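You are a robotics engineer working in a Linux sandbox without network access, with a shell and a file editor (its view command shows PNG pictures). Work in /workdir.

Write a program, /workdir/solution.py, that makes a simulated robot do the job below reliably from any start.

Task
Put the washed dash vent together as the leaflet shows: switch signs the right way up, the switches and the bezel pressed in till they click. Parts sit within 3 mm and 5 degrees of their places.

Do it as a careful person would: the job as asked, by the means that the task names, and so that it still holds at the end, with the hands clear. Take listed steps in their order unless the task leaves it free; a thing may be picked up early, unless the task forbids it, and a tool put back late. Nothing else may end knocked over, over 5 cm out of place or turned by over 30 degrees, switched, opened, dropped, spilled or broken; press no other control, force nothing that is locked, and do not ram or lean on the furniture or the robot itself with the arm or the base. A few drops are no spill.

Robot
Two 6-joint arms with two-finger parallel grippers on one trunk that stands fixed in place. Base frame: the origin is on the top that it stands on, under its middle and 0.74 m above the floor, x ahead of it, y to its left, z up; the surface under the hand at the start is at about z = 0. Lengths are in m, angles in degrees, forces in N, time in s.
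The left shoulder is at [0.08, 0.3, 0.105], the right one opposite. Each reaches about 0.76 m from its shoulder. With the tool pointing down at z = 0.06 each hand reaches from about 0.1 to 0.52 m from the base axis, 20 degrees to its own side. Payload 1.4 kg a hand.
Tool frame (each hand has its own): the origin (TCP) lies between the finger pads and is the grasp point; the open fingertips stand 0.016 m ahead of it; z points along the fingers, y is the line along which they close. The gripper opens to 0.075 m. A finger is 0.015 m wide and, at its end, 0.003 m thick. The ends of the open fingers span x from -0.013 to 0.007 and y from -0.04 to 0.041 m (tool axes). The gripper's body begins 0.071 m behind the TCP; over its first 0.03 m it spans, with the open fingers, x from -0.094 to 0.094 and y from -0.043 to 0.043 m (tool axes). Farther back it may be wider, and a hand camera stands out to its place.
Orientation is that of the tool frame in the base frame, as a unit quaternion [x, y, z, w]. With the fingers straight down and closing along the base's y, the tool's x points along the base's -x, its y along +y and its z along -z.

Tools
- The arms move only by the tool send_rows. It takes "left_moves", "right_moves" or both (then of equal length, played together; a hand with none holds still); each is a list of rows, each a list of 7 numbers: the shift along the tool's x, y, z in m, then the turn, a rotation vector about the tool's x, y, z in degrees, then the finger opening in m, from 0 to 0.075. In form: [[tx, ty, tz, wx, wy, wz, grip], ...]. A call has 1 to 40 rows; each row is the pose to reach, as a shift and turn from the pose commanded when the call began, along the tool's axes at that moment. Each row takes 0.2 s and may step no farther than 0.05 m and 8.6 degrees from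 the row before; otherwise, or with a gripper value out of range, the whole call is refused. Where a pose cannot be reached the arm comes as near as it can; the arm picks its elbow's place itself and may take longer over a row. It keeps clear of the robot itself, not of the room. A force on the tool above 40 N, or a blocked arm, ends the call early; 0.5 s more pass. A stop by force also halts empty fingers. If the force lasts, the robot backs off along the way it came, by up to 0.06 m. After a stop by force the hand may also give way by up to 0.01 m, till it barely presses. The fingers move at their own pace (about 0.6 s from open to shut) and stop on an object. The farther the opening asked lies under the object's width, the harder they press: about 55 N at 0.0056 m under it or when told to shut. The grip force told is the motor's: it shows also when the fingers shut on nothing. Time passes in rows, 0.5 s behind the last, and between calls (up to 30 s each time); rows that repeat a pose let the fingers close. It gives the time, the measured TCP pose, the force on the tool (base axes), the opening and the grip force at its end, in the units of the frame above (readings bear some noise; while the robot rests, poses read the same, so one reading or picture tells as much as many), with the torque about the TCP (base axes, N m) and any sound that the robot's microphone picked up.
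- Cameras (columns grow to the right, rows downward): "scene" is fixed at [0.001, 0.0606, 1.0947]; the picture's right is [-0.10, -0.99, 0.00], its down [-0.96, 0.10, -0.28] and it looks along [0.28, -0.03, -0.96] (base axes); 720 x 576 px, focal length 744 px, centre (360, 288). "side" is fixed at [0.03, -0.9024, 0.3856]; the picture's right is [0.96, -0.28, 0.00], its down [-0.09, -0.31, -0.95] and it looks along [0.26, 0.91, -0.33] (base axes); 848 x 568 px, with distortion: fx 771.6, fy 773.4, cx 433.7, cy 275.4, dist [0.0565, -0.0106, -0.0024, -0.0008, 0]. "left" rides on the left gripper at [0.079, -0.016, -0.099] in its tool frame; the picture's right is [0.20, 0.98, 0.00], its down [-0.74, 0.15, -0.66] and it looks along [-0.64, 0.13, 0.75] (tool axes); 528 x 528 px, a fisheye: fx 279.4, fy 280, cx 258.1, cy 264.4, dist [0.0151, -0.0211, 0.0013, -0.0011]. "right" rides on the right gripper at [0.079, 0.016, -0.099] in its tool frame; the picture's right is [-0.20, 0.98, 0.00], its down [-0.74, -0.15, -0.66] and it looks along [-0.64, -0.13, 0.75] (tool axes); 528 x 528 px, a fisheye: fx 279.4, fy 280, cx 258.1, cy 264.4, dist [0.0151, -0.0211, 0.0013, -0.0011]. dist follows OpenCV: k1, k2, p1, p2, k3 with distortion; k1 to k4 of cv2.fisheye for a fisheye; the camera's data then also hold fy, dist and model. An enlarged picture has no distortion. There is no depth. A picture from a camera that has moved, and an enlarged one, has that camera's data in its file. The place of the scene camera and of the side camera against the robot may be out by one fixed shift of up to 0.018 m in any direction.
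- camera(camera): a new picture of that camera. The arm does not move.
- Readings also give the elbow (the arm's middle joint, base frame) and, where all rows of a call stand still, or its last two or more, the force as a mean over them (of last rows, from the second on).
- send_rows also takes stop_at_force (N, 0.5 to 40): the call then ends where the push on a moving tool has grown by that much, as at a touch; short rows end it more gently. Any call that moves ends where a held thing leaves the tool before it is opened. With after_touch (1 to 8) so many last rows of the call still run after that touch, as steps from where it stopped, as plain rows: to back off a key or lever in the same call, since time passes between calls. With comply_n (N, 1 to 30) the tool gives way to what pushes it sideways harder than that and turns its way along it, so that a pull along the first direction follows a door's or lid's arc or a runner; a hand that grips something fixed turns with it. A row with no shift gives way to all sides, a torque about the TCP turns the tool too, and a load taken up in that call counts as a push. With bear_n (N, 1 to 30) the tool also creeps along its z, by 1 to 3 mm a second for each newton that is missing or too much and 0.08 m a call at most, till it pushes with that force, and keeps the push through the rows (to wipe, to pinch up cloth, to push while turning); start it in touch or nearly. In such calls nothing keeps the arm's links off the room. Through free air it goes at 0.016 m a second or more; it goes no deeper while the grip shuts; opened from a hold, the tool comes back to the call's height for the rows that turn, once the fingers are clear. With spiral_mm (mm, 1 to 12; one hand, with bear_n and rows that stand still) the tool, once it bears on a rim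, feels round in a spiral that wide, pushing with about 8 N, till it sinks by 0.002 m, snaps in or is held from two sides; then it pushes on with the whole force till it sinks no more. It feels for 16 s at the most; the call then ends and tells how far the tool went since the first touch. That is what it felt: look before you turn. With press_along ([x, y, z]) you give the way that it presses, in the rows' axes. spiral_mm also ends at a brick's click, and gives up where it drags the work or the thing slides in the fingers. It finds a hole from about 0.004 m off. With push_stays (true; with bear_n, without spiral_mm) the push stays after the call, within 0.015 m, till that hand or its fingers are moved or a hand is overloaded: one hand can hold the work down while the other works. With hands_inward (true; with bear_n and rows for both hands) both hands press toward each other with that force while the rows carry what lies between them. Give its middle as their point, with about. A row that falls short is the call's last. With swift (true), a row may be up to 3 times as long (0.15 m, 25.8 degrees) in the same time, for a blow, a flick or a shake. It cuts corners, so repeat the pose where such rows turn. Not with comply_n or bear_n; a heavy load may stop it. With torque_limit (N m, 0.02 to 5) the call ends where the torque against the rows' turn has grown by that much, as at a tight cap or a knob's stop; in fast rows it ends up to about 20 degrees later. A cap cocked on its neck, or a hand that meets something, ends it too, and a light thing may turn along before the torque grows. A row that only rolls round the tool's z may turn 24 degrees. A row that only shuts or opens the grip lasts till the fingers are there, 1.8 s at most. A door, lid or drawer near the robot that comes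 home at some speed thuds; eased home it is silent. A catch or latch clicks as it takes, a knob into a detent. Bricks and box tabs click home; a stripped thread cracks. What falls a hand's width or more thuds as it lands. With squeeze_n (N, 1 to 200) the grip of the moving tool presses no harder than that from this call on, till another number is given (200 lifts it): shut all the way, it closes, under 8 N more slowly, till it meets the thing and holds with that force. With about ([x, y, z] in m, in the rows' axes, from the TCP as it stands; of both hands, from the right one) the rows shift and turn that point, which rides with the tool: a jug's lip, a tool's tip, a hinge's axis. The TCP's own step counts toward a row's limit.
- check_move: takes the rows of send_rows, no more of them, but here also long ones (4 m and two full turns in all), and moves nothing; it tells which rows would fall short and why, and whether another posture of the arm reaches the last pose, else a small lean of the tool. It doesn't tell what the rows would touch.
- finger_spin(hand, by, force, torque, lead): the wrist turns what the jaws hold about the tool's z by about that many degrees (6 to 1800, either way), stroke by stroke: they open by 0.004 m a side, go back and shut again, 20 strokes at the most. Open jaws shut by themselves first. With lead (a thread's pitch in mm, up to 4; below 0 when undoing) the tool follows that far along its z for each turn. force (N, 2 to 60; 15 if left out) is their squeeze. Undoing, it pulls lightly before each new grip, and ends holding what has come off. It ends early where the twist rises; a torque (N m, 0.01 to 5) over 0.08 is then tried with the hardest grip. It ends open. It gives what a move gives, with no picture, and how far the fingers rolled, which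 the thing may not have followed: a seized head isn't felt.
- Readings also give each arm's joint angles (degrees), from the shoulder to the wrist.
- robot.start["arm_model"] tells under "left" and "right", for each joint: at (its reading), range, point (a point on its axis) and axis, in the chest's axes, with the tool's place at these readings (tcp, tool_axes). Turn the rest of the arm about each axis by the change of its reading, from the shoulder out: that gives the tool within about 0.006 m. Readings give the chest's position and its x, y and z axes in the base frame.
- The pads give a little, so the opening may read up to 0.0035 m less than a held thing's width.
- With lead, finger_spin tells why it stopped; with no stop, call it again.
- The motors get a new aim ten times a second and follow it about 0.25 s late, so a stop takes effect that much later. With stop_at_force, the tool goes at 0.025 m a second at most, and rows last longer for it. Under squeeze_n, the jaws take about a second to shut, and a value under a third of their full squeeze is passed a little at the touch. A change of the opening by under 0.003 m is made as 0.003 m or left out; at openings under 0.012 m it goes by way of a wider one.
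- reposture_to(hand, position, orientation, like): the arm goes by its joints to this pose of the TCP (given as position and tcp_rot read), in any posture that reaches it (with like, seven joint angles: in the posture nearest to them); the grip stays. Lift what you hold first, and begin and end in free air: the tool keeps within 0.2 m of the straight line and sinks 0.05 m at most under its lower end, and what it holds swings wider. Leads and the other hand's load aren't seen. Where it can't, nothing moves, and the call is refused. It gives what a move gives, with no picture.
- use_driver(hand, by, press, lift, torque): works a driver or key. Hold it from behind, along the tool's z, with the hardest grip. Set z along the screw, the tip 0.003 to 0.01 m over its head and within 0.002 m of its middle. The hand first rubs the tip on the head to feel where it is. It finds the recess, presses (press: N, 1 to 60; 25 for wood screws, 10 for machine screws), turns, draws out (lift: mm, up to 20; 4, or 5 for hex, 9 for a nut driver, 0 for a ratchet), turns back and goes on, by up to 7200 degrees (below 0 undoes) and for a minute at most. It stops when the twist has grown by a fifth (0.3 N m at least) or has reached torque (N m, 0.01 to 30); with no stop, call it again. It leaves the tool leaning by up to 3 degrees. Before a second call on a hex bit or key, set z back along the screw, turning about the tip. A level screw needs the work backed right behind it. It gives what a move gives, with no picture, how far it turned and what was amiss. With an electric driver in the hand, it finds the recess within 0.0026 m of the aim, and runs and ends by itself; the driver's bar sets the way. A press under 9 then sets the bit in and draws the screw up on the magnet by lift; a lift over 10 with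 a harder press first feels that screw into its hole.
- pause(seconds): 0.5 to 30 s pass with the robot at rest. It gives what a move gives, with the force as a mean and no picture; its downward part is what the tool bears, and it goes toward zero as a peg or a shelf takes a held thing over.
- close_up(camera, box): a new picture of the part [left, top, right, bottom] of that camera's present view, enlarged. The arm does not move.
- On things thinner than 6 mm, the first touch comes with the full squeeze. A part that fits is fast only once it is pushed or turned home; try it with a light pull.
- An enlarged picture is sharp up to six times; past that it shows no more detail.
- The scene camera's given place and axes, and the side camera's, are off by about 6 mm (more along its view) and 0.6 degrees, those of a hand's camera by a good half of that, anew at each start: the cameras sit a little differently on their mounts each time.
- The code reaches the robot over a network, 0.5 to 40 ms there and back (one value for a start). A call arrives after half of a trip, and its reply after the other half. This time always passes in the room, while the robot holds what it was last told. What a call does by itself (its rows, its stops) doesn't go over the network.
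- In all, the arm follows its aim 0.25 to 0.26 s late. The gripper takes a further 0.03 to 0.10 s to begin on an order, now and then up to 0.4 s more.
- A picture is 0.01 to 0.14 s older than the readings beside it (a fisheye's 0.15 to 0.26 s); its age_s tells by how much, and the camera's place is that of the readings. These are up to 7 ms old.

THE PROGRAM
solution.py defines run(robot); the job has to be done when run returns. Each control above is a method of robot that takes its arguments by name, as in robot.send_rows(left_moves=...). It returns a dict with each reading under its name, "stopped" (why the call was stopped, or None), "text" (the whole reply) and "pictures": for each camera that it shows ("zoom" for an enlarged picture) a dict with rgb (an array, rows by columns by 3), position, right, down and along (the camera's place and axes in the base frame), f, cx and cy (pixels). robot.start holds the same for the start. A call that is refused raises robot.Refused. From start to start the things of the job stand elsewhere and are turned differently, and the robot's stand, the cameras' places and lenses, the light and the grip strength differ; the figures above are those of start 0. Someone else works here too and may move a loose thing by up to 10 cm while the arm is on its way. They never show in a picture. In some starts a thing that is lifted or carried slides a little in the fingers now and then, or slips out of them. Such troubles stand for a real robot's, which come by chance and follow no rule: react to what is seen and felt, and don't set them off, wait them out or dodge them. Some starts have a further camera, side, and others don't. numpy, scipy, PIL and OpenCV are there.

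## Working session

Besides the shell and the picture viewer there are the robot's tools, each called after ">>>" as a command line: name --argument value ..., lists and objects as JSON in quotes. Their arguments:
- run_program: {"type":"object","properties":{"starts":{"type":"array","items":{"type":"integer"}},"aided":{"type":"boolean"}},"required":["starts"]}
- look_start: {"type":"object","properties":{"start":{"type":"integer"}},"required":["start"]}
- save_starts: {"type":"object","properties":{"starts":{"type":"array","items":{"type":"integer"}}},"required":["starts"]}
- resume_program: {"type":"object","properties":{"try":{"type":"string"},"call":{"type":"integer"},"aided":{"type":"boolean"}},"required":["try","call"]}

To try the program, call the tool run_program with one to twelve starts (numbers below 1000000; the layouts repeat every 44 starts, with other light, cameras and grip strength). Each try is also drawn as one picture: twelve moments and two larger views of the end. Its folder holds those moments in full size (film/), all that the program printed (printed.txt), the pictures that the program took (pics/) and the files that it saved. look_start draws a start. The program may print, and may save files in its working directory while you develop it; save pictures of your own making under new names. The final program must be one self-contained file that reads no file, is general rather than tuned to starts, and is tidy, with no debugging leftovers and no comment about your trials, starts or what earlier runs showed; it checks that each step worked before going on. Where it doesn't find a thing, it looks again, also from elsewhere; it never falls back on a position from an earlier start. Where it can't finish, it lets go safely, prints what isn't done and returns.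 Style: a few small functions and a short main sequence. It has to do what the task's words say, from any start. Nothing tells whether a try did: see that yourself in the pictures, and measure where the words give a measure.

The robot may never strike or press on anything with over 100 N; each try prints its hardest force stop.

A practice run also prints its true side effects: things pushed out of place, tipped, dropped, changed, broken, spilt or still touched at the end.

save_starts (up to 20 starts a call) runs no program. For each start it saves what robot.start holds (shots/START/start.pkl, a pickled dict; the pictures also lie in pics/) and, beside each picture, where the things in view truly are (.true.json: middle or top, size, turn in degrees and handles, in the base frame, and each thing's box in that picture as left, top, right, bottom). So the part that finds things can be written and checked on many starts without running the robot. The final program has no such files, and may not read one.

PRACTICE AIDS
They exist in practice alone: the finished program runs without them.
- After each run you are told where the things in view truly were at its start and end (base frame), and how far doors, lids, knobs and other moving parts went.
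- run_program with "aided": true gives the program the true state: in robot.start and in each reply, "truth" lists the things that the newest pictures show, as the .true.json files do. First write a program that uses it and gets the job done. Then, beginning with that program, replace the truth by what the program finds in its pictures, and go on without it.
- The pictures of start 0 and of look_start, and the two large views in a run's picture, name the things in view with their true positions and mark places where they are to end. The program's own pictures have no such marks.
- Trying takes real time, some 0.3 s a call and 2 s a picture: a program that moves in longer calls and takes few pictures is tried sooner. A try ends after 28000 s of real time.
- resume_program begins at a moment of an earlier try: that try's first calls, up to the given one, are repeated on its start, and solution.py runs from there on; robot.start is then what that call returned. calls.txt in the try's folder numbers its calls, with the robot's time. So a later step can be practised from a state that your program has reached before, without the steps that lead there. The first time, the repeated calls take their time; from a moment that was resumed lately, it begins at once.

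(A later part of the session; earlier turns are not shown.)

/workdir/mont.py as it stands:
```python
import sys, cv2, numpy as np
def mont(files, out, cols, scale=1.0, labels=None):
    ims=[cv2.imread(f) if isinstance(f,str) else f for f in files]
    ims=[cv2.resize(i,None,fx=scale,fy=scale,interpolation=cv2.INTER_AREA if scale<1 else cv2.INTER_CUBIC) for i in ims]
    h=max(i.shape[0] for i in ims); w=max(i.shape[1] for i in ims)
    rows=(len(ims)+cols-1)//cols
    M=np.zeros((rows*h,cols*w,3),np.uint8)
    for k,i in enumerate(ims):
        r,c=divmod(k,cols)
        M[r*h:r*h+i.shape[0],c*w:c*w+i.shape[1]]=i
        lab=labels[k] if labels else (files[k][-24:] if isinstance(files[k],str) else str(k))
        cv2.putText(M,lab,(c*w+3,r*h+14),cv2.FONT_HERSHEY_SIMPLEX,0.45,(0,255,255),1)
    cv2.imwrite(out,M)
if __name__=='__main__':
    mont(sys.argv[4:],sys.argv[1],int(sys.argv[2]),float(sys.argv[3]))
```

>>> run_program --starts '[1,12]'

```text
start 1: the program ran to its end; ended at 288 s after 203 calls; force stops 0; side effects: none; picture: runs/018_start1/film.png
truly, at the start (base frame, m): short vane middle [0.24, -0.245, 0.016], turned -90.0 degrees; short vane middle [0.272, -0.245, 0.016], turned -90.0 degrees; short vane middle [0.304, -0.245, 0.016], turned -90.0 degrees; short vane middle [0.336, -0.245, 0.016], turned -90.0 degrees; long vane middle [0.25, 0.305, 0.017], turned -90.0 degrees; long vane middle [0.282, 0.305, 0.017], turned -90.0 degrees; long vane middle [0.346, 0.305, 0.017], turned -90.0 degrees; long vane middle [0.41, 0.305, 0.017], turned -90.0 degrees; slider vane middle [0.484, 0.371, 0.004], turned -5.0 degrees; slider vane middle [0.494, 0.3, 0.004], turned 34.0 degrees; vent thumbwheel middle [0.553,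 -0.334, 0.015], turned -55.0 degrees; vent thumbwheel middle [0.424, -0.417, 0.015], turned 134.0 degrees; hazard switch middle [0.53, -0.247, 0.014], turned 131.0 degrees; demister switch middle [0.422, -0.345, 0.014], turned -143.0 degrees; lock switch middle [0.52, -0.138, 0.014], turned -95.0 degrees; vent bezel middle [0.446, 0.055, 0.009], turned -83.0 degrees
truly, at the end (base frame, m): short vane middle [0.27, 0.078, 0.031], turned -180.0 degrees; short vane middle [0.276, 0.116, 0.04], turned 180.0 degrees; short vane middle [0.27, -0.018, 0.031], turned -180.0 degrees; short vane middle [0.269, -0.056, 0.031], turned -180.0 degrees; long vane middle [0.25, 0.305, 0.017], turned -90.0 degrees; long vane middle [0.282, 0.305, 0.017], turned -90.0 degrees; long vane middle [0.346, 0.305, 0.017], turned -90.0 degrees; long vane middle [0.41, 0.305, 0.017], turned -90.0 degrees; slider vane middle [0.488, 0.384, 0.004], turned -5.0 degrees; slider vane middle [0.27, 0.097, 0.065], turned 90.0 degrees; vent thumbwheel middle [0.553, -0.334, 0.015], turned -55.0 degrees; vent thumbwheel middle [0.424, -0.417, 0.015], turned 134.0 degrees; hazard switch middle [0.53, -0.247, 0.014], turned 131.0 degrees; demister switch middle [0.422, -0.345, 0.014], turned -143.0 degrees; lock switch middle [0.52, -0.138, 0.014], turned -95.0 degrees; vent bezel middle [0.446, 0.055, 0.009], turned -83.0 degrees

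start 12: the program ran to its end; ended at 145 s after 104 calls; force stops 0; side effects: vent rear2 is still touched; vent rear2 does not stay where it was left; picture: runs/018_start12/film.png
truly, at the start (base frame, m): short vane middle [0.24, -0.145, 0.016], turned -90.0 degrees; short vane middle [0.272, -0.145, 0.016], turned -90.0 degrees; short vane middle [0.304, -0.145, 0.016], turned -90.0 degrees; short vane middle [0.336, -0.145, 0.016], turned -90.0 degrees; long vane middle [0.25, 0.405, 0.017], turned -90.0 degrees; long vane middle [0.282, 0.405, 0.017], turned -90.0 degrees; long vane middle [0.346, 0.405, 0.017], turned -90.0 degrees; long vane middle [0.41, 0.405, 0.017], turned -90.0 degrees; slider vane middle [0.14, 0.459, 0.004], turned 63.0 degrees; slider vane middle [0.526, 0.221, 0.004], turned 89.0 degrees; vent thumbwheel middle [0.203, 0.053, 0.015], turned 161.0 degrees; vent thumbwheel middle [0.34, 0.027, 0.015], turned 0.0 degrees; hazard switch middle [0.503, -0.117, 0.014], turned 2.0 degrees; demister switch middle [0.427, -0.242, 0.014], turned -74.0 degrees; lock switch middle [0.42, -0.033, 0.014], turned -48.0 degrees; vent bezel middle [0.438, 0.163, 0.009], turned -83.0 degrees
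truly, at the end (base frame, m): short vane middle [0.27, 0.216, 0.031], turned 0.0 degrees; short vane middle [0.268, 0.179, 0.071], turned 1.0 degrees; short vane middle [0.304, -0.145, 0.016], turned -90.0 degrees; short vane middle [0.336, -0.145, 0.016], turned -90.0 degrees; long vane middle [0.25, 0.405, 0.017], turned -90.0 degrees; long vane middle [0.282, 0.405, 0.017], turned -90.0 degrees; long vane middle [0.346, 0.405, 0.017], turned -90.0 degrees; long vane middle [0.41, 0.405, 0.017], turned -90.0 degrees; slider vane middle [0.14, 0.459, 0.004], turned 63.0 degrees; slider vane middle [0.526, 0.221, 0.004], turned 89.0 degrees; vent thumbwheel middle [0.203, 0.053, 0.015], turned 161.0 degrees; vent thumbwheel middle [0.34, 0.027, 0.015], turned 0.0 degrees; hazard switch middle [0.503, -0.117, 0.014], turned 2.0 degrees; demister switch middle [0.427, -0.242, 0.014], turned -74.0 degrees; lock switch middle [0.42, -0.033, 0.014], turned -48.0 degrees; vent bezel middle [0.438, 0.163, 0.009], turned -83.0 degrees
```

```bash
cd /workdir && cat > lg.sh <<'E'
#!/bin/bash
# lg.sh run_dir from to  : compact log
grep -v examine $1/log.txt | sed -e ':a;N;$!ba;s/\n *\[\(s[0-9]*\)_[a-z]*\]/ \1/g' | sed 's/  */ /g; s/\[ /[/g; s/\. / /g; s/ \]/]/g' | cut -c1-${W:-170} | awk -v a=${2:-0} -v b=${3:-99999} '{t=$1+0; if ($1 ~ /^[0-9.]+$/) last=t; if (last>=a && last<=b) print}'
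E
chmod +x lg.sh; ./lg.sh runs/018_start1 0 135
```

```text
 8.4 locate wider 0.39 0.89
 8.4 locate left 0.89 0.87 500 [3.6 -8.9 -3.7 -2 -1 3.7]
 11.0 locate left 0.92 0.90 500 [0.8 -0.3 -0.1 -0.3 0.2 0.2]
 25.8 locate right 0.86 0.86 500 [8.6 -2.7 3 0 0.2 -1.8]
 28.1 locate right 0.86 0.84 500 [-2.8 -3.8 0.3 0.2 0.1 0]
 36.2 survey [('beze', 176, 25, 17, 0.88), ('slid', 229, 263, 4, 0.53), ('slid', 212, 331, 7, 0.44), ('haza', 261, -277, 28, 0.85), ('demi', 153, -376, 27, 0.8), ('shor',
 36.2 pick short vane right [2 -275 27.] width 4.0 tool z [0 3.4 -9.4]
 52.7 locate right 0.89 0.89 500 [-3 -9.6 -0.3 0.1 0.3 0.2]
 52.7 sight short vane 0.78 0.66 212 [-0.1 -0.2 1.7 1.8 -1.6 -0.4] s001
 54.5 reach [1.3 -1.7 2 0.2 -0 -0.2]
 55.4 reach [1.3 -1.1 1.4 0.4 0 -0]
 56.3 reach [0.6 -0 1 0.2 0 -0]
 56.3 sight short vane 0.73 0.55 385 [-0.2 0.3 -0.6 2.5 -0.5 0.1] s002
 58.2 reach [1.3 -1.5 1.6 0.3 -0.1 0.1]
 59.1 reach [1 -1.2 0.9 0.3 0 0.2]
 60.0 closed 2.9 of 4.0
 62.4 hold wider 0.49 0.48
 62.4 hold 0.49 0.48 193 [-1 4.1 4 -2.3 5.8 0.7] opening 2.9 s003
 62.4 seat short vane right [0 86 80.8] tool z [2.5 0.4 -9.7]
 72.8 locate right 0.92 0.90 500 [-3.2 5.2 -0.8 0 -0.4 0.2]
 72.8 hold wider 0.59 0.44
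 72.8 hold 0.59 0.44 108 [-5.1 -2.7 -3.1 5 -29.3 -3.1] opening 2.9 s004
 72.8 aim 0.98 500 learnt [-0 -0 0.2 -0 0 -0] off [-8.4 -3.4 32.6 4.1 29.9 5.2] s005
 75.1 reach [-0.5 -0.3 -1.2 0.1 -0.8 -0.2]
 78.2 hold wider 0.67 0.08
 78.2 hold 0.63 0.44 112 [0.5 -0.1 -1.4 -1.9 2.7 0.8] opening 2.9 s006
 78.2 aim 0.97 500 learnt [0.3 -1 -0.4 0.2 0 -0.2] off [-0.9 2 20.2 -0.9 -2.3 -1.5] s007
 80.3 hold wider 0.56 0.11
 80.3 hold 0.61 0.43 112 [0.1 0.4 0.8 0.5 -1.3 -0.4] opening 2.9 s008
 80.3 aim 0.97 441 learnt [0.6 -0.8 0.2 0.1 -0 0.1] off [1.3 0.1 -1.1 -0.6 0.6 0.9] s009
 81.3 depth house 0.96 0.60 0.62 0.67 0.69 0.70 0.70 0.69 0.67 0.65 0.40 0.39 -> [-0.2 -0.2 15.3 0.1 -0.5 0.9] 296 s010
 83.9 depth house 0.95 0.58 0.60 0.67 0.68 0.67 0.67 0.67 0.67 0.67 0.66 0.49 -> [0.1 0.1 12.2 -0.8 -0.8 0.7] 214 s011
 83.9 real 83
 83.9 pick short vane right [-30 -275 27.] width 4.0 tool z [0 3.4 -9.4]
 88.2 locate right 0.92 0.90 500 [-1.6 2.4 -1 0.2 -0.3 0.1]
 88.2 sight any 0.65 0.48
 88.2 sight short vane 0.61 0.33 397 [-1.4 6.1 1.9 -3.1 4.3 -0.3] s012
 90.2 reach [-0.5 -0.2 -1.2 0 -0.5 -0.2]
 90.2 sight short vane 0.67 0.36 388 [0.1 -2.2 0.1 -0.9 -0.7 0.1] s013
 91.8 reach [-0.6 -0.2 -0.7 -0.1 0.2 -0.2]
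 92.8 closed 2.9 of 4.0
 95.4 hold wider 0.77 0.65
 95.4 hold 0.77 0.65 233 [2.8 0.9 0.8 0.2 -4.9 -0.9] opening 2.9 s014
 95.4 seat short vane right [0 48 80.8] tool z [2.6 0 -9.7]
 99.2 locate right 0.88 0.85 500 [2.6 1.2 -0.5 -0 -0.1 0.1]
 99.2 hold 0.77 0.76 232 [0.2 0.1 -0.6 -0.2 -0.1 -0] opening 2.9 s015
 99.2 aim 0.92 500 learnt [0.2 -0.1 0.1 -0 -0 -0] off [-4 1 32.9 0.9 -0.4 0.6] s016
 100.5 reach [1.1 0.5 -2.4 -0.1 0.1 -0.2]
 101.5 reach [1.1 0.9 -0.5 -0.1 -0.1 -0.2]
 107.7 hold 0.67 0.65 230 [-0.2 0.1 -0.4 -0.1 -0.6 -0.1] opening 2.9 s017
 107.7 aim 0.92 500 learnt [1.3 0.7 -0.1 -0.1 0 -0.2] off [-1.6 -1 19.1 -0.1 -0.5 0.5] s018
 109.5 hold wider 0.59 0.58
 109.5 hold 0.59 0.58 230 [-0.2 -0 -0 0.2 -0.4 -0.1] opening 2.9 s019
 109.5 aim 0.88 500 learnt [-0.1 0.2 -0 -0 -0 -0] off [1.1 1.2 0.3 -0 -0.9 -0.3] s020
 110.6 depth house 0.87 0.53 0.56 0.37 0.36 0.32 0.31 0.36 0.37 0.36 0.32 0.29 -> [0 0.9 3.9 -0.5 -0.2 0.1] 382 s021
 113.2 depth house 0.92 0.61 0.61 0.60 0.44 0.44 0.40 0.43 0.44 0.45 0.43 0.40 -> [0 0.8 4.1 -0.4 -0.1 0] 443 s022
 113.2 real 114
 113.2 pick short vane right [34 -275 27.] width 4.0 tool z [0 1.7 -9.8]
 117.3 locate right 0.90 0.86 500 [-0.8 0.4 -1.3 0 -0 -0.1]
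 117.3 sight any 0.65 0.63
 117.3 sight short vane 0.67 0.63 398 [-0.6 0.2 1.4 1.3 -0.2 -0] s023
 119.3 reach [-0.1 1.3 1.7 -0.1 -0.2 0.2]
 120.2 reach [-0.1 2.5 1.9 -0.4 -0.2 0.1]
 121.1 reach [-0.5 2.6 1.8 -0.4 -0.2 0.1]
 121.1 sight short vane 0.77 0.64 424 [-1.1 -0 0 -0.3 0.3 0.2] s024
 122.7 reach [-0.1 2.2 1 -0.2 0.1 0.3]
 123.6 reach [-0.7 2.1 0.4 -0.3 0.1 0.2]
 124.5 reach [-1.2 -0.6 0.1 0.4 -0.1 0.2]
 125.4 closed 2.9 of 4.0
 128.1 hold 0.68 0.58 222 [-0.3 0.9 0.6 0.2 -0.7 -0.8] opening 2.9 s025
 128.1 seat short vane right [0 -48 80.8] tool z [1.6 0 -9.9]
 132.3 locate right 0.89 0.87 500 [-0 0.6 -0.4 -0 -0 0.1]
 132.3 hold 0.70 0.68 221 [0.1 0 -0.6 -0.1 -0.6 0] opening 2.9 s026
 132.3 aim 0.90 500 learnt [0.1 0 -0 0 0 -0] off [3.4 -1.3 30.5 -0.8 0.7 -0.2] s027
 133.6 reach [2.4 0.7 -1.2 -0.2 -0.1 0.5]
 134.5 reach [2 -0.3 -0 0.1 0 0.2]
```

```bash
cd /workdir && cat > sn.py <<'E'
import sys,glob
from mont import mont
d=sys.argv[1]; fs=[glob.glob('%s/s%03d_*.jpg'%(d,int(k)))[0] for k in sys.argv[2:]]
mont(fs,'v/a.png',min(4,len(fs)),0.85 if len(fs)>3 else 1,[f.split('/')[-1] for f in fs])
E
python3 sn.py runs/018_start1 3 4 9 10 11 12 21 22
```

```text
(no output)
```

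View /workdir/v/a.png

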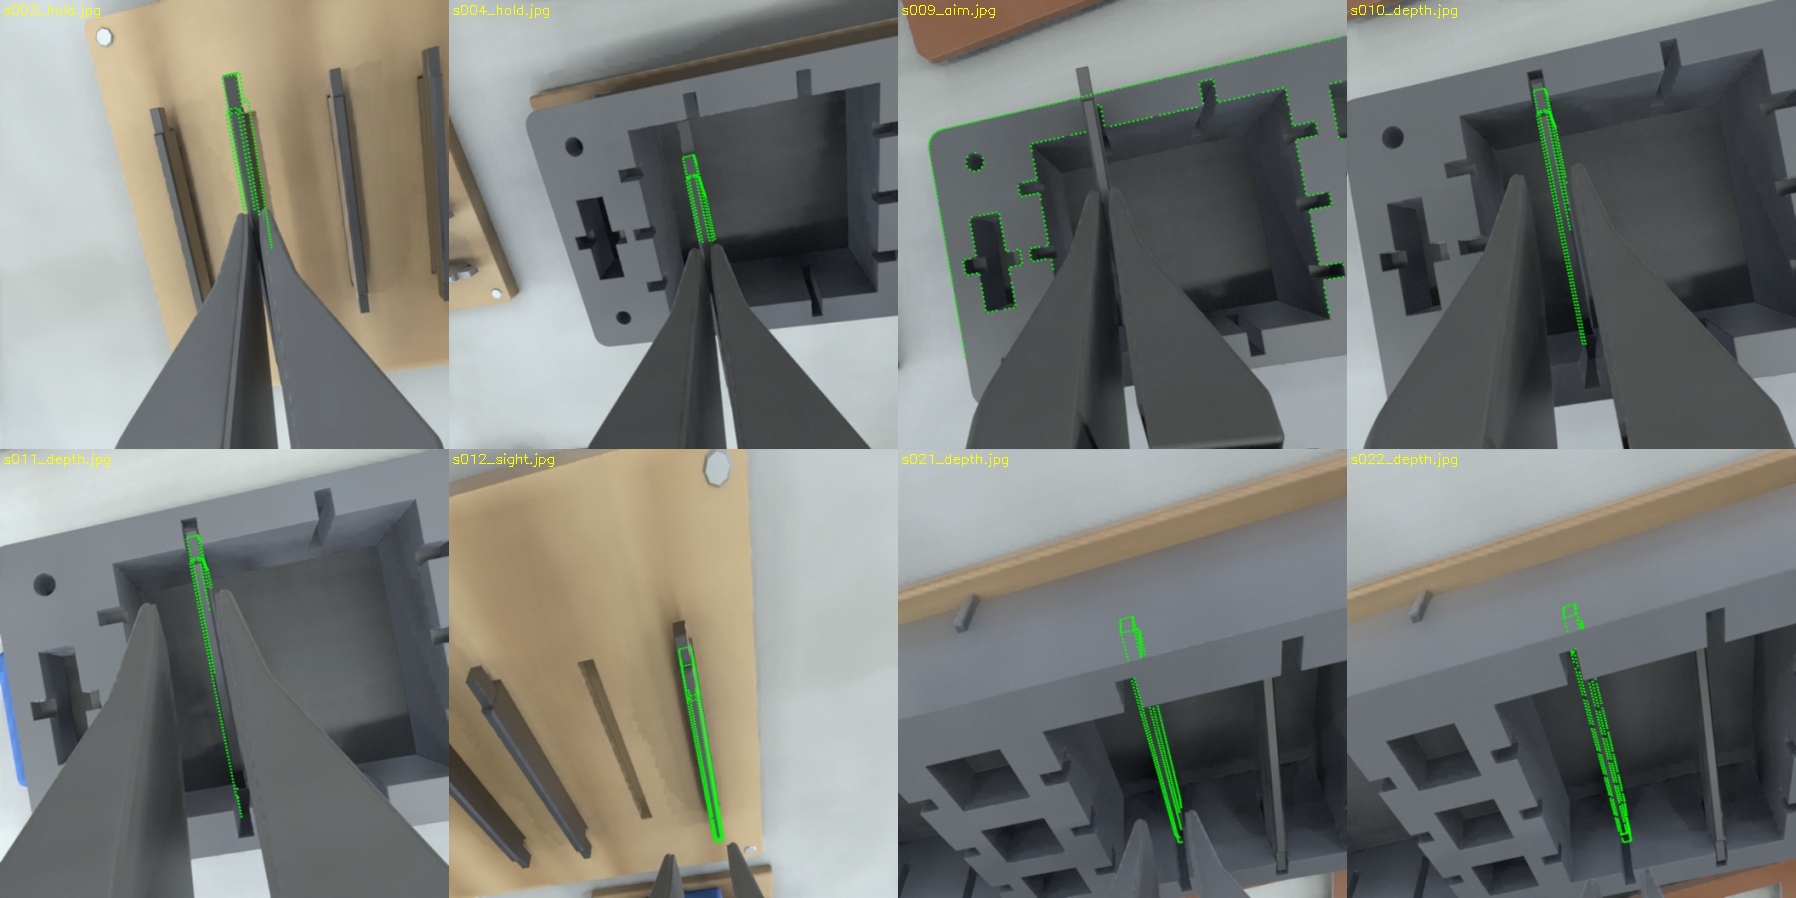

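```bash
cd /workdir && python3 - <<'E'
import cv2,glob
from mont import mont
ims=[cv2.imread(glob.glob('runs/018_start1/s%03d_*.jpg'%k)[0])[40:340,160:400] for k in (2,3,14,15,25)]
mont(ims,'v/a.png',5,1.5)
E
./lg.sh runs/018_start12 50 | grep -v reach | tail -42
```

```text
 97.2 sight short vane 0.67 0.47 458 [0.9 -2.3 -2.2 0.5 -3.4 -0.4] s013
 101.8 closed 3.1 of 4.0
 104.5 hold 0.74 0.55 202 [0.5 -1 2.8 -1.1 1.1 1] opening 3.1 s014
 104.5 seat short vane left [0 48 80.8] tool z [3.5 -0.2 -9.4]
 109.0 locate left 0.86 0.83 500 [-0.3 -1.6 -0.2 0.2 -0 0.3]
 109.0 hold 0.70 0.63 203 [0.1 0 0.4 0.2 0.6 -0.1] opening 3.1 s015
 109.0 aim 0.86 500 learnt [0.7 0.9 0.1 0 -0 -0.1] off [1.1 -4.9 31.6 -0.9 0.8 -0.8] s016
 113.5 hold 0.70 0.57 203 [-0.2 -0 0.6 0.1 0.1 0.1] opening 3.1 s017
 113.5 aim 0.90 500 learnt [0.2 0.2 -0.1 -0 0 0] off [0.6 0.4 19.3 0 0.2 0] s018
 115.5 hold 0.71 0.56 203 [-0.4 0.1 0.3 -0.1 -0.6 0.1] opening 3.1 s019
 115.5 aim 0.91 500 learnt [-0.5 0.7 0.2 -0.1 -0 -0.2] off [-0.4 1 5.4 0.2 -0.4 -0.1] s020
 119.9 hold 0.70 0.56 202 [-0.8 0.1 0.4 0.5 -2.1 0.1] opening 3.1 s021
 119.9 aim 0.91 500 learnt [0.1 -0.3 -0.1 0.1 0 0] off [1.7 -0.3 20.3 -0.7 -2.3 -0.3] s022
 122.0 hold 0.73 0.57 204 [-0 0.1 0.7 -0.2 0.6 0] opening 3.1 s023
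 122.0 aim 0.87 500 learnt [0.3 0.5 0.4 -0.1 0.1 0] off [-0.8 1.1 6 0.2 -0.1 0.1] s024
 127.3 hold 0.72 0.60 203 [-0.3 0 0.2 0.3 -0.6 0] opening 3.1 s025
 127.3 aim 0.90 500 learnt [-0.2 -0.2 -0.3 0 -0 -0] off [0.3 -0.8 20.6 -0.1 -0.7 -0.1] s026
 129.4 hold 0.70 0.58 206 [0.1 0.1 0.3 -0.1 0.3 -0.2] opening 3.1 s027
 129.4 aim 0.87 500 learnt [0.2 0.2 0.2 -0.1 0.1 0.1] off [-2.3 0.3 6 0 0.3 0.1] s028
 134.8 hold 0.72 0.63 204 [-0.1 -0 0.1 0.1 -0.2 0.1] opening 3.1 s029
 134.8 aim 0.90 500 learnt [-0 -0.4 -0.3 0.1 -0 -0] off [-0.1 -0.2 20.7 -0.2 -0.1 -0.1] s030
 136.8 hold 0.71 0.60 205 [0.1 0 0.1 -0.1 0.1 -0] opening 3.1 s031
 136.8 aim 0.87 500 learnt [-0.1 0.1 0.3 -0.1 0 0] off [-1.4 0.4 5.5 -0.3 -0.1 -0] s032
 143.2 hold 0.72 0.59 206 [-0.1 -0 -0 0.1 -0.3 0.1] opening 3.1 s033
 143.2 aim 0.90 500 learnt [-0.1 0.1 -0.1 -0 -0 -0] off [-0.1 -0.1 19.9 -0.2 -0.4 -0.2] s034
 145.1 hold 0.72 0.62 208 [0.2 0.1 0.1 -0.2 0.2 -0.2] opening 3.1 s035
 145.1 aim 0.86 500 learnt [0.4 0 0.2 -0 0.1 0.1] off [-1.4 0.5 5.4 -0.1 0.1 0.3] s036
Traceback (most recent call last):
 File "solution.py", line 1546, in run
 install(b,b.loose(kind)[0],seat); note('real %.0f'%(time.time()-_t0))
 ~~~~~~~^^^^^^^^^^^^^^^^^^^^^^^^^
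 File "solution.py", line 1511, in install
 return fit_in(bench, step.arm, shift(z=-part.kind.travel) @ step.frame, step.frame)
 File "solution.py", line 1471, in fit_in
 drop_in(bench, arm, seat, mouth)
 ~~~~~~~^^^^^^^^^^^^^^^^^^^^^^^^^
 File "solution.py", line 1455, in drop_in
 offer(bench, arm, mouth, 20)
 ~~~~~^^^^^^^^^^^^^^^^^^^^^^^
 File "solution.py", line 1433, in offer
 raise Setback(f"the {arm.load.kind.name} doesn't go in")
<run_path>.Setback: the short vane doesn't go in
```

View /workdir/v/a.png

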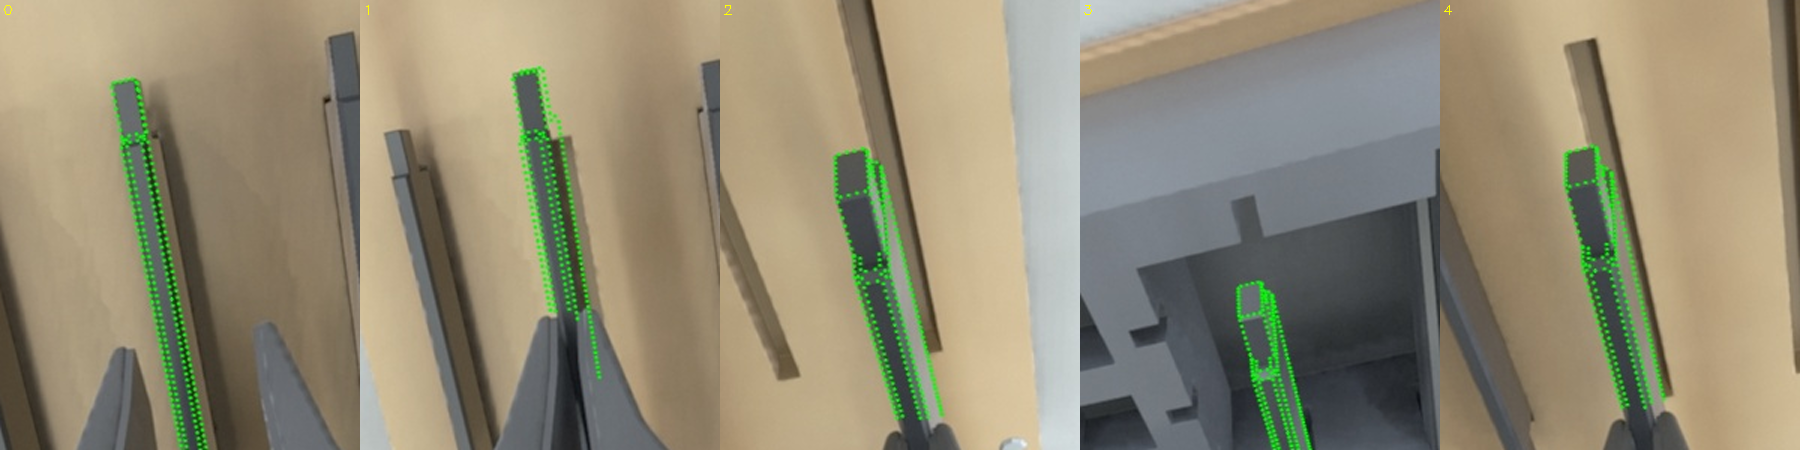

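```bash
cd /workdir && ./lg.sh runs/018_start12 0 101 | tail -32;  python3 sn.py runs/018_start12 12 13 14 35
```

```text
 66.0 reach [1.8 -2.4 -0.9 0 0.1 0.2]
 66.9 reach [2.2 -1.3 -0.4 0.2 0.1 0.1]
 66.9 sight short vane 0.72 0.54 424 [0.2 1.3 0.4 -0.1 0.1 0] s002
 68.5 reach [1.8 -2.9 -1.3 0.1 -0 0.2]
 69.5 reach [2.7 -1.9 -0.8 0.2 0.4 -0]
 70.5 reach [-1.9 -1.8 -0.6 -0.1 -0.3 0.3]
 71.5 closed 3.1 of 4.0
 74.2 hold 0.72 0.46 224 [0.3 -0.4 0.7 0.2 1.4 0.3] opening 3.1 s003
 74.2 seat short vane left [0 86 80.8] tool z [3.7 0 -9.3]
 78.7 locate left 0.86 0.83 500 [-1 -1.2 -0.1 0.2 -0.1 0.1]
 78.7 hold 0.76 0.74 219 [-0.8 0.1 -0.1 -0.3 -1.5 0.3] opening 3.1 s004
 78.7 aim 0.90 500 learnt [-0.1 -0.2 0.2 -0 -0 -0] off [-1.6 -3.1 31.6 0.3 -0.8 -1.9] s005
 80.1 reach [0.2 -0.1 0.9 -0.1 0 -0.1]
 83.2 hold 0.75 0.74 219 [-0.1 0 -0.1 -0.1 -0.2 -0] opening 3.1 s006
 83.2 aim 0.90 500 learnt [0.1 -0.2 -0.2 0 0 0.1] off [1 -0.4 20.5 -0 -0.6 -0.1] s007
 85.3 hold wider 0.61 0.60
 85.3 hold 0.61 0.59 219 [-0.1 -0.1 -0.1 -0.3 -0.2 0.2] opening 3.1 s008
 85.3 aim 0.91 500 learnt [-0.5 0.1 -0.1 -0 -0 0.1] off [0.2 -0.2 -0.8 0.3 0 -0.1] s009
 87.0 depth house 0.90 0.47 0.47 0.47 0.36 0.41 0.40 0.43 0.46 0.38 0.40 0.37 -> [-0.1 -0 -0 0.3 -0.4 0.1] 396 s010
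 89.7 depth house 0.87 0.56 0.57 0.57 0.41 0.40 0.45 0.48 0.50 0.49 0.49 0.42 -> [-0 -0.3 3.5 0.5 0.3 0.1] 447 s011
 89.7 real 88
 89.7 pick short vane left [0.1 -274.6 39.9] width 4.0 tool z [0.1 -3.5 -9.4]
 93.6 locate left 0.92 0.91 500 [0.2 -0.2 -0.5 -0 0.1 0.1]
 93.6 sight any 0.72 0.58
 93.6 sight short vane 0.67 0.44 490 [0.2 6.2 -1.6 -0.4 0.7 0] s012
 95.3 reach [1.8 0.6 3.1 -0.1 0.4 -0.5]
 96.2 reach [-1.1 1.4 -1.5 -0.2 0.1 0.1]
 97.2 reach [-0.5 2 0.2 -0.2 0 -0.4]
 97.2 sight short vane 0.67 0.47 458 [0.9 -2.3 -2.2 0.5 -3.4 -0.4] s013
 99.0 reach [1.8 2.5 1.6 -0.2 0.6 -0.2]
 99.9 reach [1.7 0.9 2.3 -0.1 0.6 -0.1]
 100.9 reach [2.2 1.6 2.3 0.1 0.5 -0.4]
```

View /workdir/v/a.png

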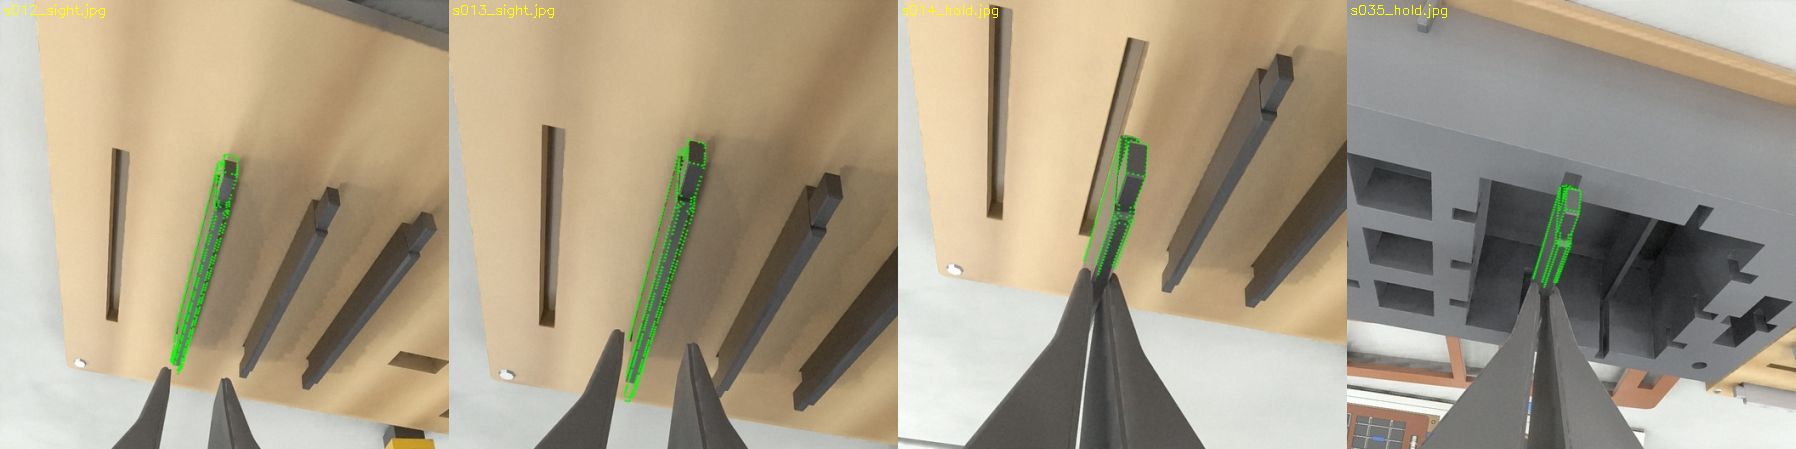

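```bash
cd /workdir && ls && wc -l src/*.py && cat build.py ed.py lg.sh && cat src/a_math.py src/b_shape.py
```

```text
base0.py
build.py
cal1.pkl
cal2.pkl
dev.py
ed.py
lg.sh
lib.py
mont.py
ov.pkl
par_fix.pkl
pics
plan_all.txt
runs
shots
sn.py
solution.py
src
src_old1
start0
sw.pkl
t1.py
t10.py
t11.py
t12.py
t13.py
t14.py
t15.py
t16.py
t17.py
t18.py
t2.py
t20.py
t21.py
t22.py
t23.py
t24.py
t25.py
t26.py
t27.py
t28.py
t29.py
t3.py
t4.py
t5.py
t6.py
t7.py
t8.py
t9.py
v
x_cal.py
x_common.py
x_dev.py
x_fr.py
x_g.py
x_r1.py
x_s.py
x_sv.py
x_turn.py
x_v1.py
x_v2.py
x_v3.py
   80 src/a_math.py
  116 src/b_shape.py
  192 src/c_parts.py
  166 src/d_vision.py
   65 src/e_kin.py
  181 src/f_arm.py
   77 src/g_ground.py
  152 src/h_plan.py
  130 src/i_survey.py
  109 src/j_bench.py
  197 src/k_skills.py
   37 src/l_main.py
 1502 total
import sys,glob
parts=[f for f in sorted(glob.glob('/workdir/src/*.py'))]
txt='\n'.join(open(f).read().rstrip('\n')+'\n' for f in parts)
for extra in sys.argv[1:]: txt+='\n\n'+open(extra).read()
open('/workdir/solution.py','w').write(txt)
print(len(txt.splitlines()),'lines')
def sub(f,a,b):
    f='/workdir/src/'+f if '/' not in f else f
    s=open(f).read(); assert a in s,(f,a); assert s.count(a)==1,(f,'many',a); open(f,'w').write(s.replace(a,b))
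def between(f,a,b,new):
    f='/workdir/src/'+f if '/' not in f else f
    s=open(f).read(); i=s.index(a); j=s.index(b,i) if b else len(s); open(f,'w').write(s[:i]+new+s[j:])
#!/bin/bash
# lg.sh run_dir from to  : compact log
grep -v examine $1/log.txt | sed -e ':a;N;$!ba;s/\n *\[\(s[0-9]*\)_[a-z]*\]/ \1/g' | sed 's/  */ /g; s/\[ /[/g; s/\. / /g; s/ \]/]/g' | cut -c1-${W:-170} | awk -v a=${2:-0} -v b=${3:-99999} '{t=$1+0; if ($1 ~ /^[0-9.]+$/) last=t; if (last>=a && last<=b) print}'
"""Assembles the dash vent as its leaflet shows.

Lengths are in mm and angles in degrees; a pose is a 4 x 4 matrix. Parts are found by fitting their
edges in pictures. The hand cameras guide every grasp and every placing, and check each result.
"""
import contextlib
import functools
import itertools

import cv2
import numpy as np
from numpy.linalg import inv, norm
from scipy.spatial import ConvexHull
from scipy.spatial.transform import Rotation


# ---------------------------------------------------------------- poses

def pose(origin=(0, 0, 0), axes=np.eye(3)):
    result = np.zeros(np.broadcast_shapes(np.shape(origin)[:-1], np.shape(axes)[:-2]) + (4, 4))
    result[..., :3, :3], result[..., :3, 3], result[..., 3, 3] = axes, origin, 1
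    return result


def rotation(vectors):
    """The matrices of rotation vectors."""
    return Rotation.from_rotvec(np.radians(vectors).reshape(-1, 3)).as_matrix().reshape(np.shape(vectors) + (3,))


def shift(x=0.0, y=0.0, z=0.0):
    return pose((x, y, z))


def turn(x=0.0, y=0.0, z=0.0):
    return pose(axes=rotation((x, y, z)))


def twist(steps):
    """The poses of shifts with rotation vectors."""
    steps = np.asarray(steps, float)
    return pose(steps[..., :3], rotation(steps[..., 3:]))


def gap(start, end):
    """The shift and rotation vector from one pose to another, in the axes of the first."""
    step = inv(start) @ end
    turned = Rotation.from_matrix(step[..., :3, :3].reshape(-1, 3, 3)).as_rotvec(degrees=True)
    return np.concatenate([step[..., :3, 3], turned.reshape(step.shape[:-2] + (3,))], axis=-1)


def place(frame, points):
    """Where points of a frame lie; with many frames, all the points for each of them."""
    origin = frame[:3, 3] if frame.ndim == 2 else frame[..., None, :3, 3]
    return np.asarray(points, float) @ np.swapaxes(frame[..., :3, :3], -1, -2) + origin


def upright(frame):
    """A pose, set level on the table."""
    return shift(*frame[:2, 3]) @ turn(z=np.degrees(np.arctan2(frame[1, 0], frame[0, 0])))


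def unit(vectors):
    return vectors / (norm(vectors, axis=-1, keepdims=True) + 1e-12)


def carry(frame):
    """The matrix that tells a small shift and turn in the axes of this pose."""
    back = frame[:3, :3].T
    lever = np.radians(np.cross(np.eye(3), frame[:3, 3])).T
    return np.block([[back, back @ lever], [np.zeros((3, 3)), back]])


def spread(*sizes):
    """The covariance of independent errors of these sizes."""
    return np.diag(np.square(np.array(sizes, float)))


def told_in(frame, doubt):
    """The covariance of a small shift and turn, told in the axes of this pose."""
    return carry(frame) @ doubt @ carry(frame).T

# ---------------------------------------------------------------- shapes

class Block:
    """A convex solid."""

    def __init__(self, corners):
        hull = ConvexHull(corners)
        self.corners = hull.points[hull.vertices]
        self.planes = np.unique(hull.equations.round(5), axis=0)
        self.edges, self.rings = [], []
        for face, (simplex, others) in enumerate(zip(hull.simplices, hull.neighbors)):
            for skipped, other in enumerate(others):
                one, two = hull.equations[face, :3], hull.equations[other, :3]
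                if other > face and one @ two < 0.9999:
                    self.edges.append((*hull.points[np.delete(simplex, skipped)], one, two))

    def depth(self, points):
        return -(points @ self.planes[:, :3].T + self.planes[:, 3]).max(axis=1)

    def hides(self, points, eye):
        start = points @ self.planes[:, :3].T + self.planes[:, 3] + 0.05
        slope = (eye - points) @ self.planes[:, :3].T + 1e-9
        crossing = -start / slope
        enter = np.where(slope < 0, crossing, 0).max(axis=1)
        return np.maximum(enter, 0) < np.where(slope > 0, crossing, 1).min(axis=1)


class Plate:
    """A flat top with holes, seen from above. Outlines are lists of (x, y)."""

    def __init__(self, outline, holes, top, bottom):
        self.top, self.bottom, self.low = top, bottom, np.min(outline, axis=0) - 1
        self.corners = np.array([(x, y, z) for x, y in outline for z in (top, bottom)])
        self.solid = np.zeros(self.cell(np.max(outline, axis=0) + 1)[::-1], np.uint8)
        self.rings = [np.c_[ring, np.full(len(ring), top)] for ring in [outline] + holes]
        self.edges, up = [], np.array([0, 0, 1.0])
        for number, ring in enumerate([outline] + holes):
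            cv2.fillPoly(self.solid, [self.cell(np.array(ring))], int(number == 0))
            self.edges += [(np.r_[a, top], np.r_[b, top], up, up) for a, b in zip(ring, np.roll(ring, -1, axis=0))]

    def cell(self, points):
        return np.round((points - self.low) * 4).astype(np.int32)

    def covers(self, points):
        column, row = np.clip(self.cell(points[:, :2]), 0, np.array(self.solid.shape[::-1]) - 1).T
        return self.solid[row, column] > 0

    def depth(self, points):
        return np.full(len(points), -np.inf)

    def hides(self, points, eye):
        part = (self.top - points[:, 2]) / (eye[2] - points[:, 2] + 1e-9)
        return (points[:, 2] < self.top - 0.05) & self.covers(points + part[:, None] * (eye - points))


class Shape:
    """Solids, with points spaced along their edges."""

    def __init__(self, *solids, spacing=1.0):
        self.solids, rows = solids, []
        self.corners = np.vstack([solid.corners for solid in solids])
        for solid in solids:
            for start, end, one, two in solid.edges:
                count = max(1, round(norm(end - start) / spacing))
                points = start + np.outer((np.arange(count) + 0.5) / count, end - start)
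                for other in solids:
                    if other is not solid:
                        points = points[other.depth(points) < -0.02]
                rows += [np.r_[point, unit(end - start), one, two] for point in points]
        self.points, self.along, self.one, self.two = np.hsplit(np.array(rows).reshape(-1, 12), 4)
        self.sharp = (self.one * self.two).sum(axis=1) < 0.95
        self.sharp |= (self.one == self.two).all(axis=1)

    def hides(self, points, eye):
        return np.any([solid.hides(points, eye) for solid in self.solids], axis=0)

    def showing(self, eye):
        """Which edge points show from that place."""
        sight = unit(eye - self.points)
        one, two = (sight * self.one).sum(axis=1) > 0.02, (sight * self.two).sum(axis=1) > 0.02
        seen = np.flatnonzero((one ^ two) | (one & two & self.sharp))
        return seen[~self.hides(self.points[seen], eye)]


def box(x, y, z):
    """Corners of a box; a side is given by its two ends or, about zero, by its length."""
    return np.array(list(itertools.product(*[(-s / 2, s / 2) if np.isscalar(s) else s for s in (x, y, z)])), float)


def oblong(x, y, size_x, size_y, radius=0.0):
    arc = np.radians(np.linspace(0, 90, 5 if radius else 1))
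    ring = []
    for quarter, (sign_x, sign_y) in enumerate(((1, 1), (-1, 1), (-1, -1), (1, -1))):
        middle = np.array([x + sign_x * (size_x / 2 - radius), y + sign_y * (size_y / 2 - radius)])
        ring += [middle + radius * np.array([np.cos(a), np.sin(a)]) for a in arc + quarter * np.pi / 2]
    return ring


def circle(x, y, radius, sides=12):
    return [np.array([x + radius * np.cos(a), y + radius * np.sin(a)]) for a in np.arange(sides) * 2 * np.pi / sides]


def notched(x, y, size_x, size_y, notches_x, depth_x, notches_y, depth_y, width):
    """An oblong with notches that run out along x (at the given y) and along y (at the given x)."""
    ring = []
    for sign in (1, -1):
        for half, other, notches, depth, order in ((size_x / 2, size_y / 2, notches_x, depth_x, 1),
                                                   (size_y / 2, size_x / 2, notches_y, depth_y, -1)):
            side = [(half, -other)]
            for at in notches:
                side += [(half, at - width / 2), (half + depth, at - width / 2),
                         (half + depth, at + width / 2), (half, at + width / 2)]
            ring += [np.array([x, y]) + sign * np.array((a, b) if order == 1 else (-b, a)) for a, b in side]
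    return ring
```

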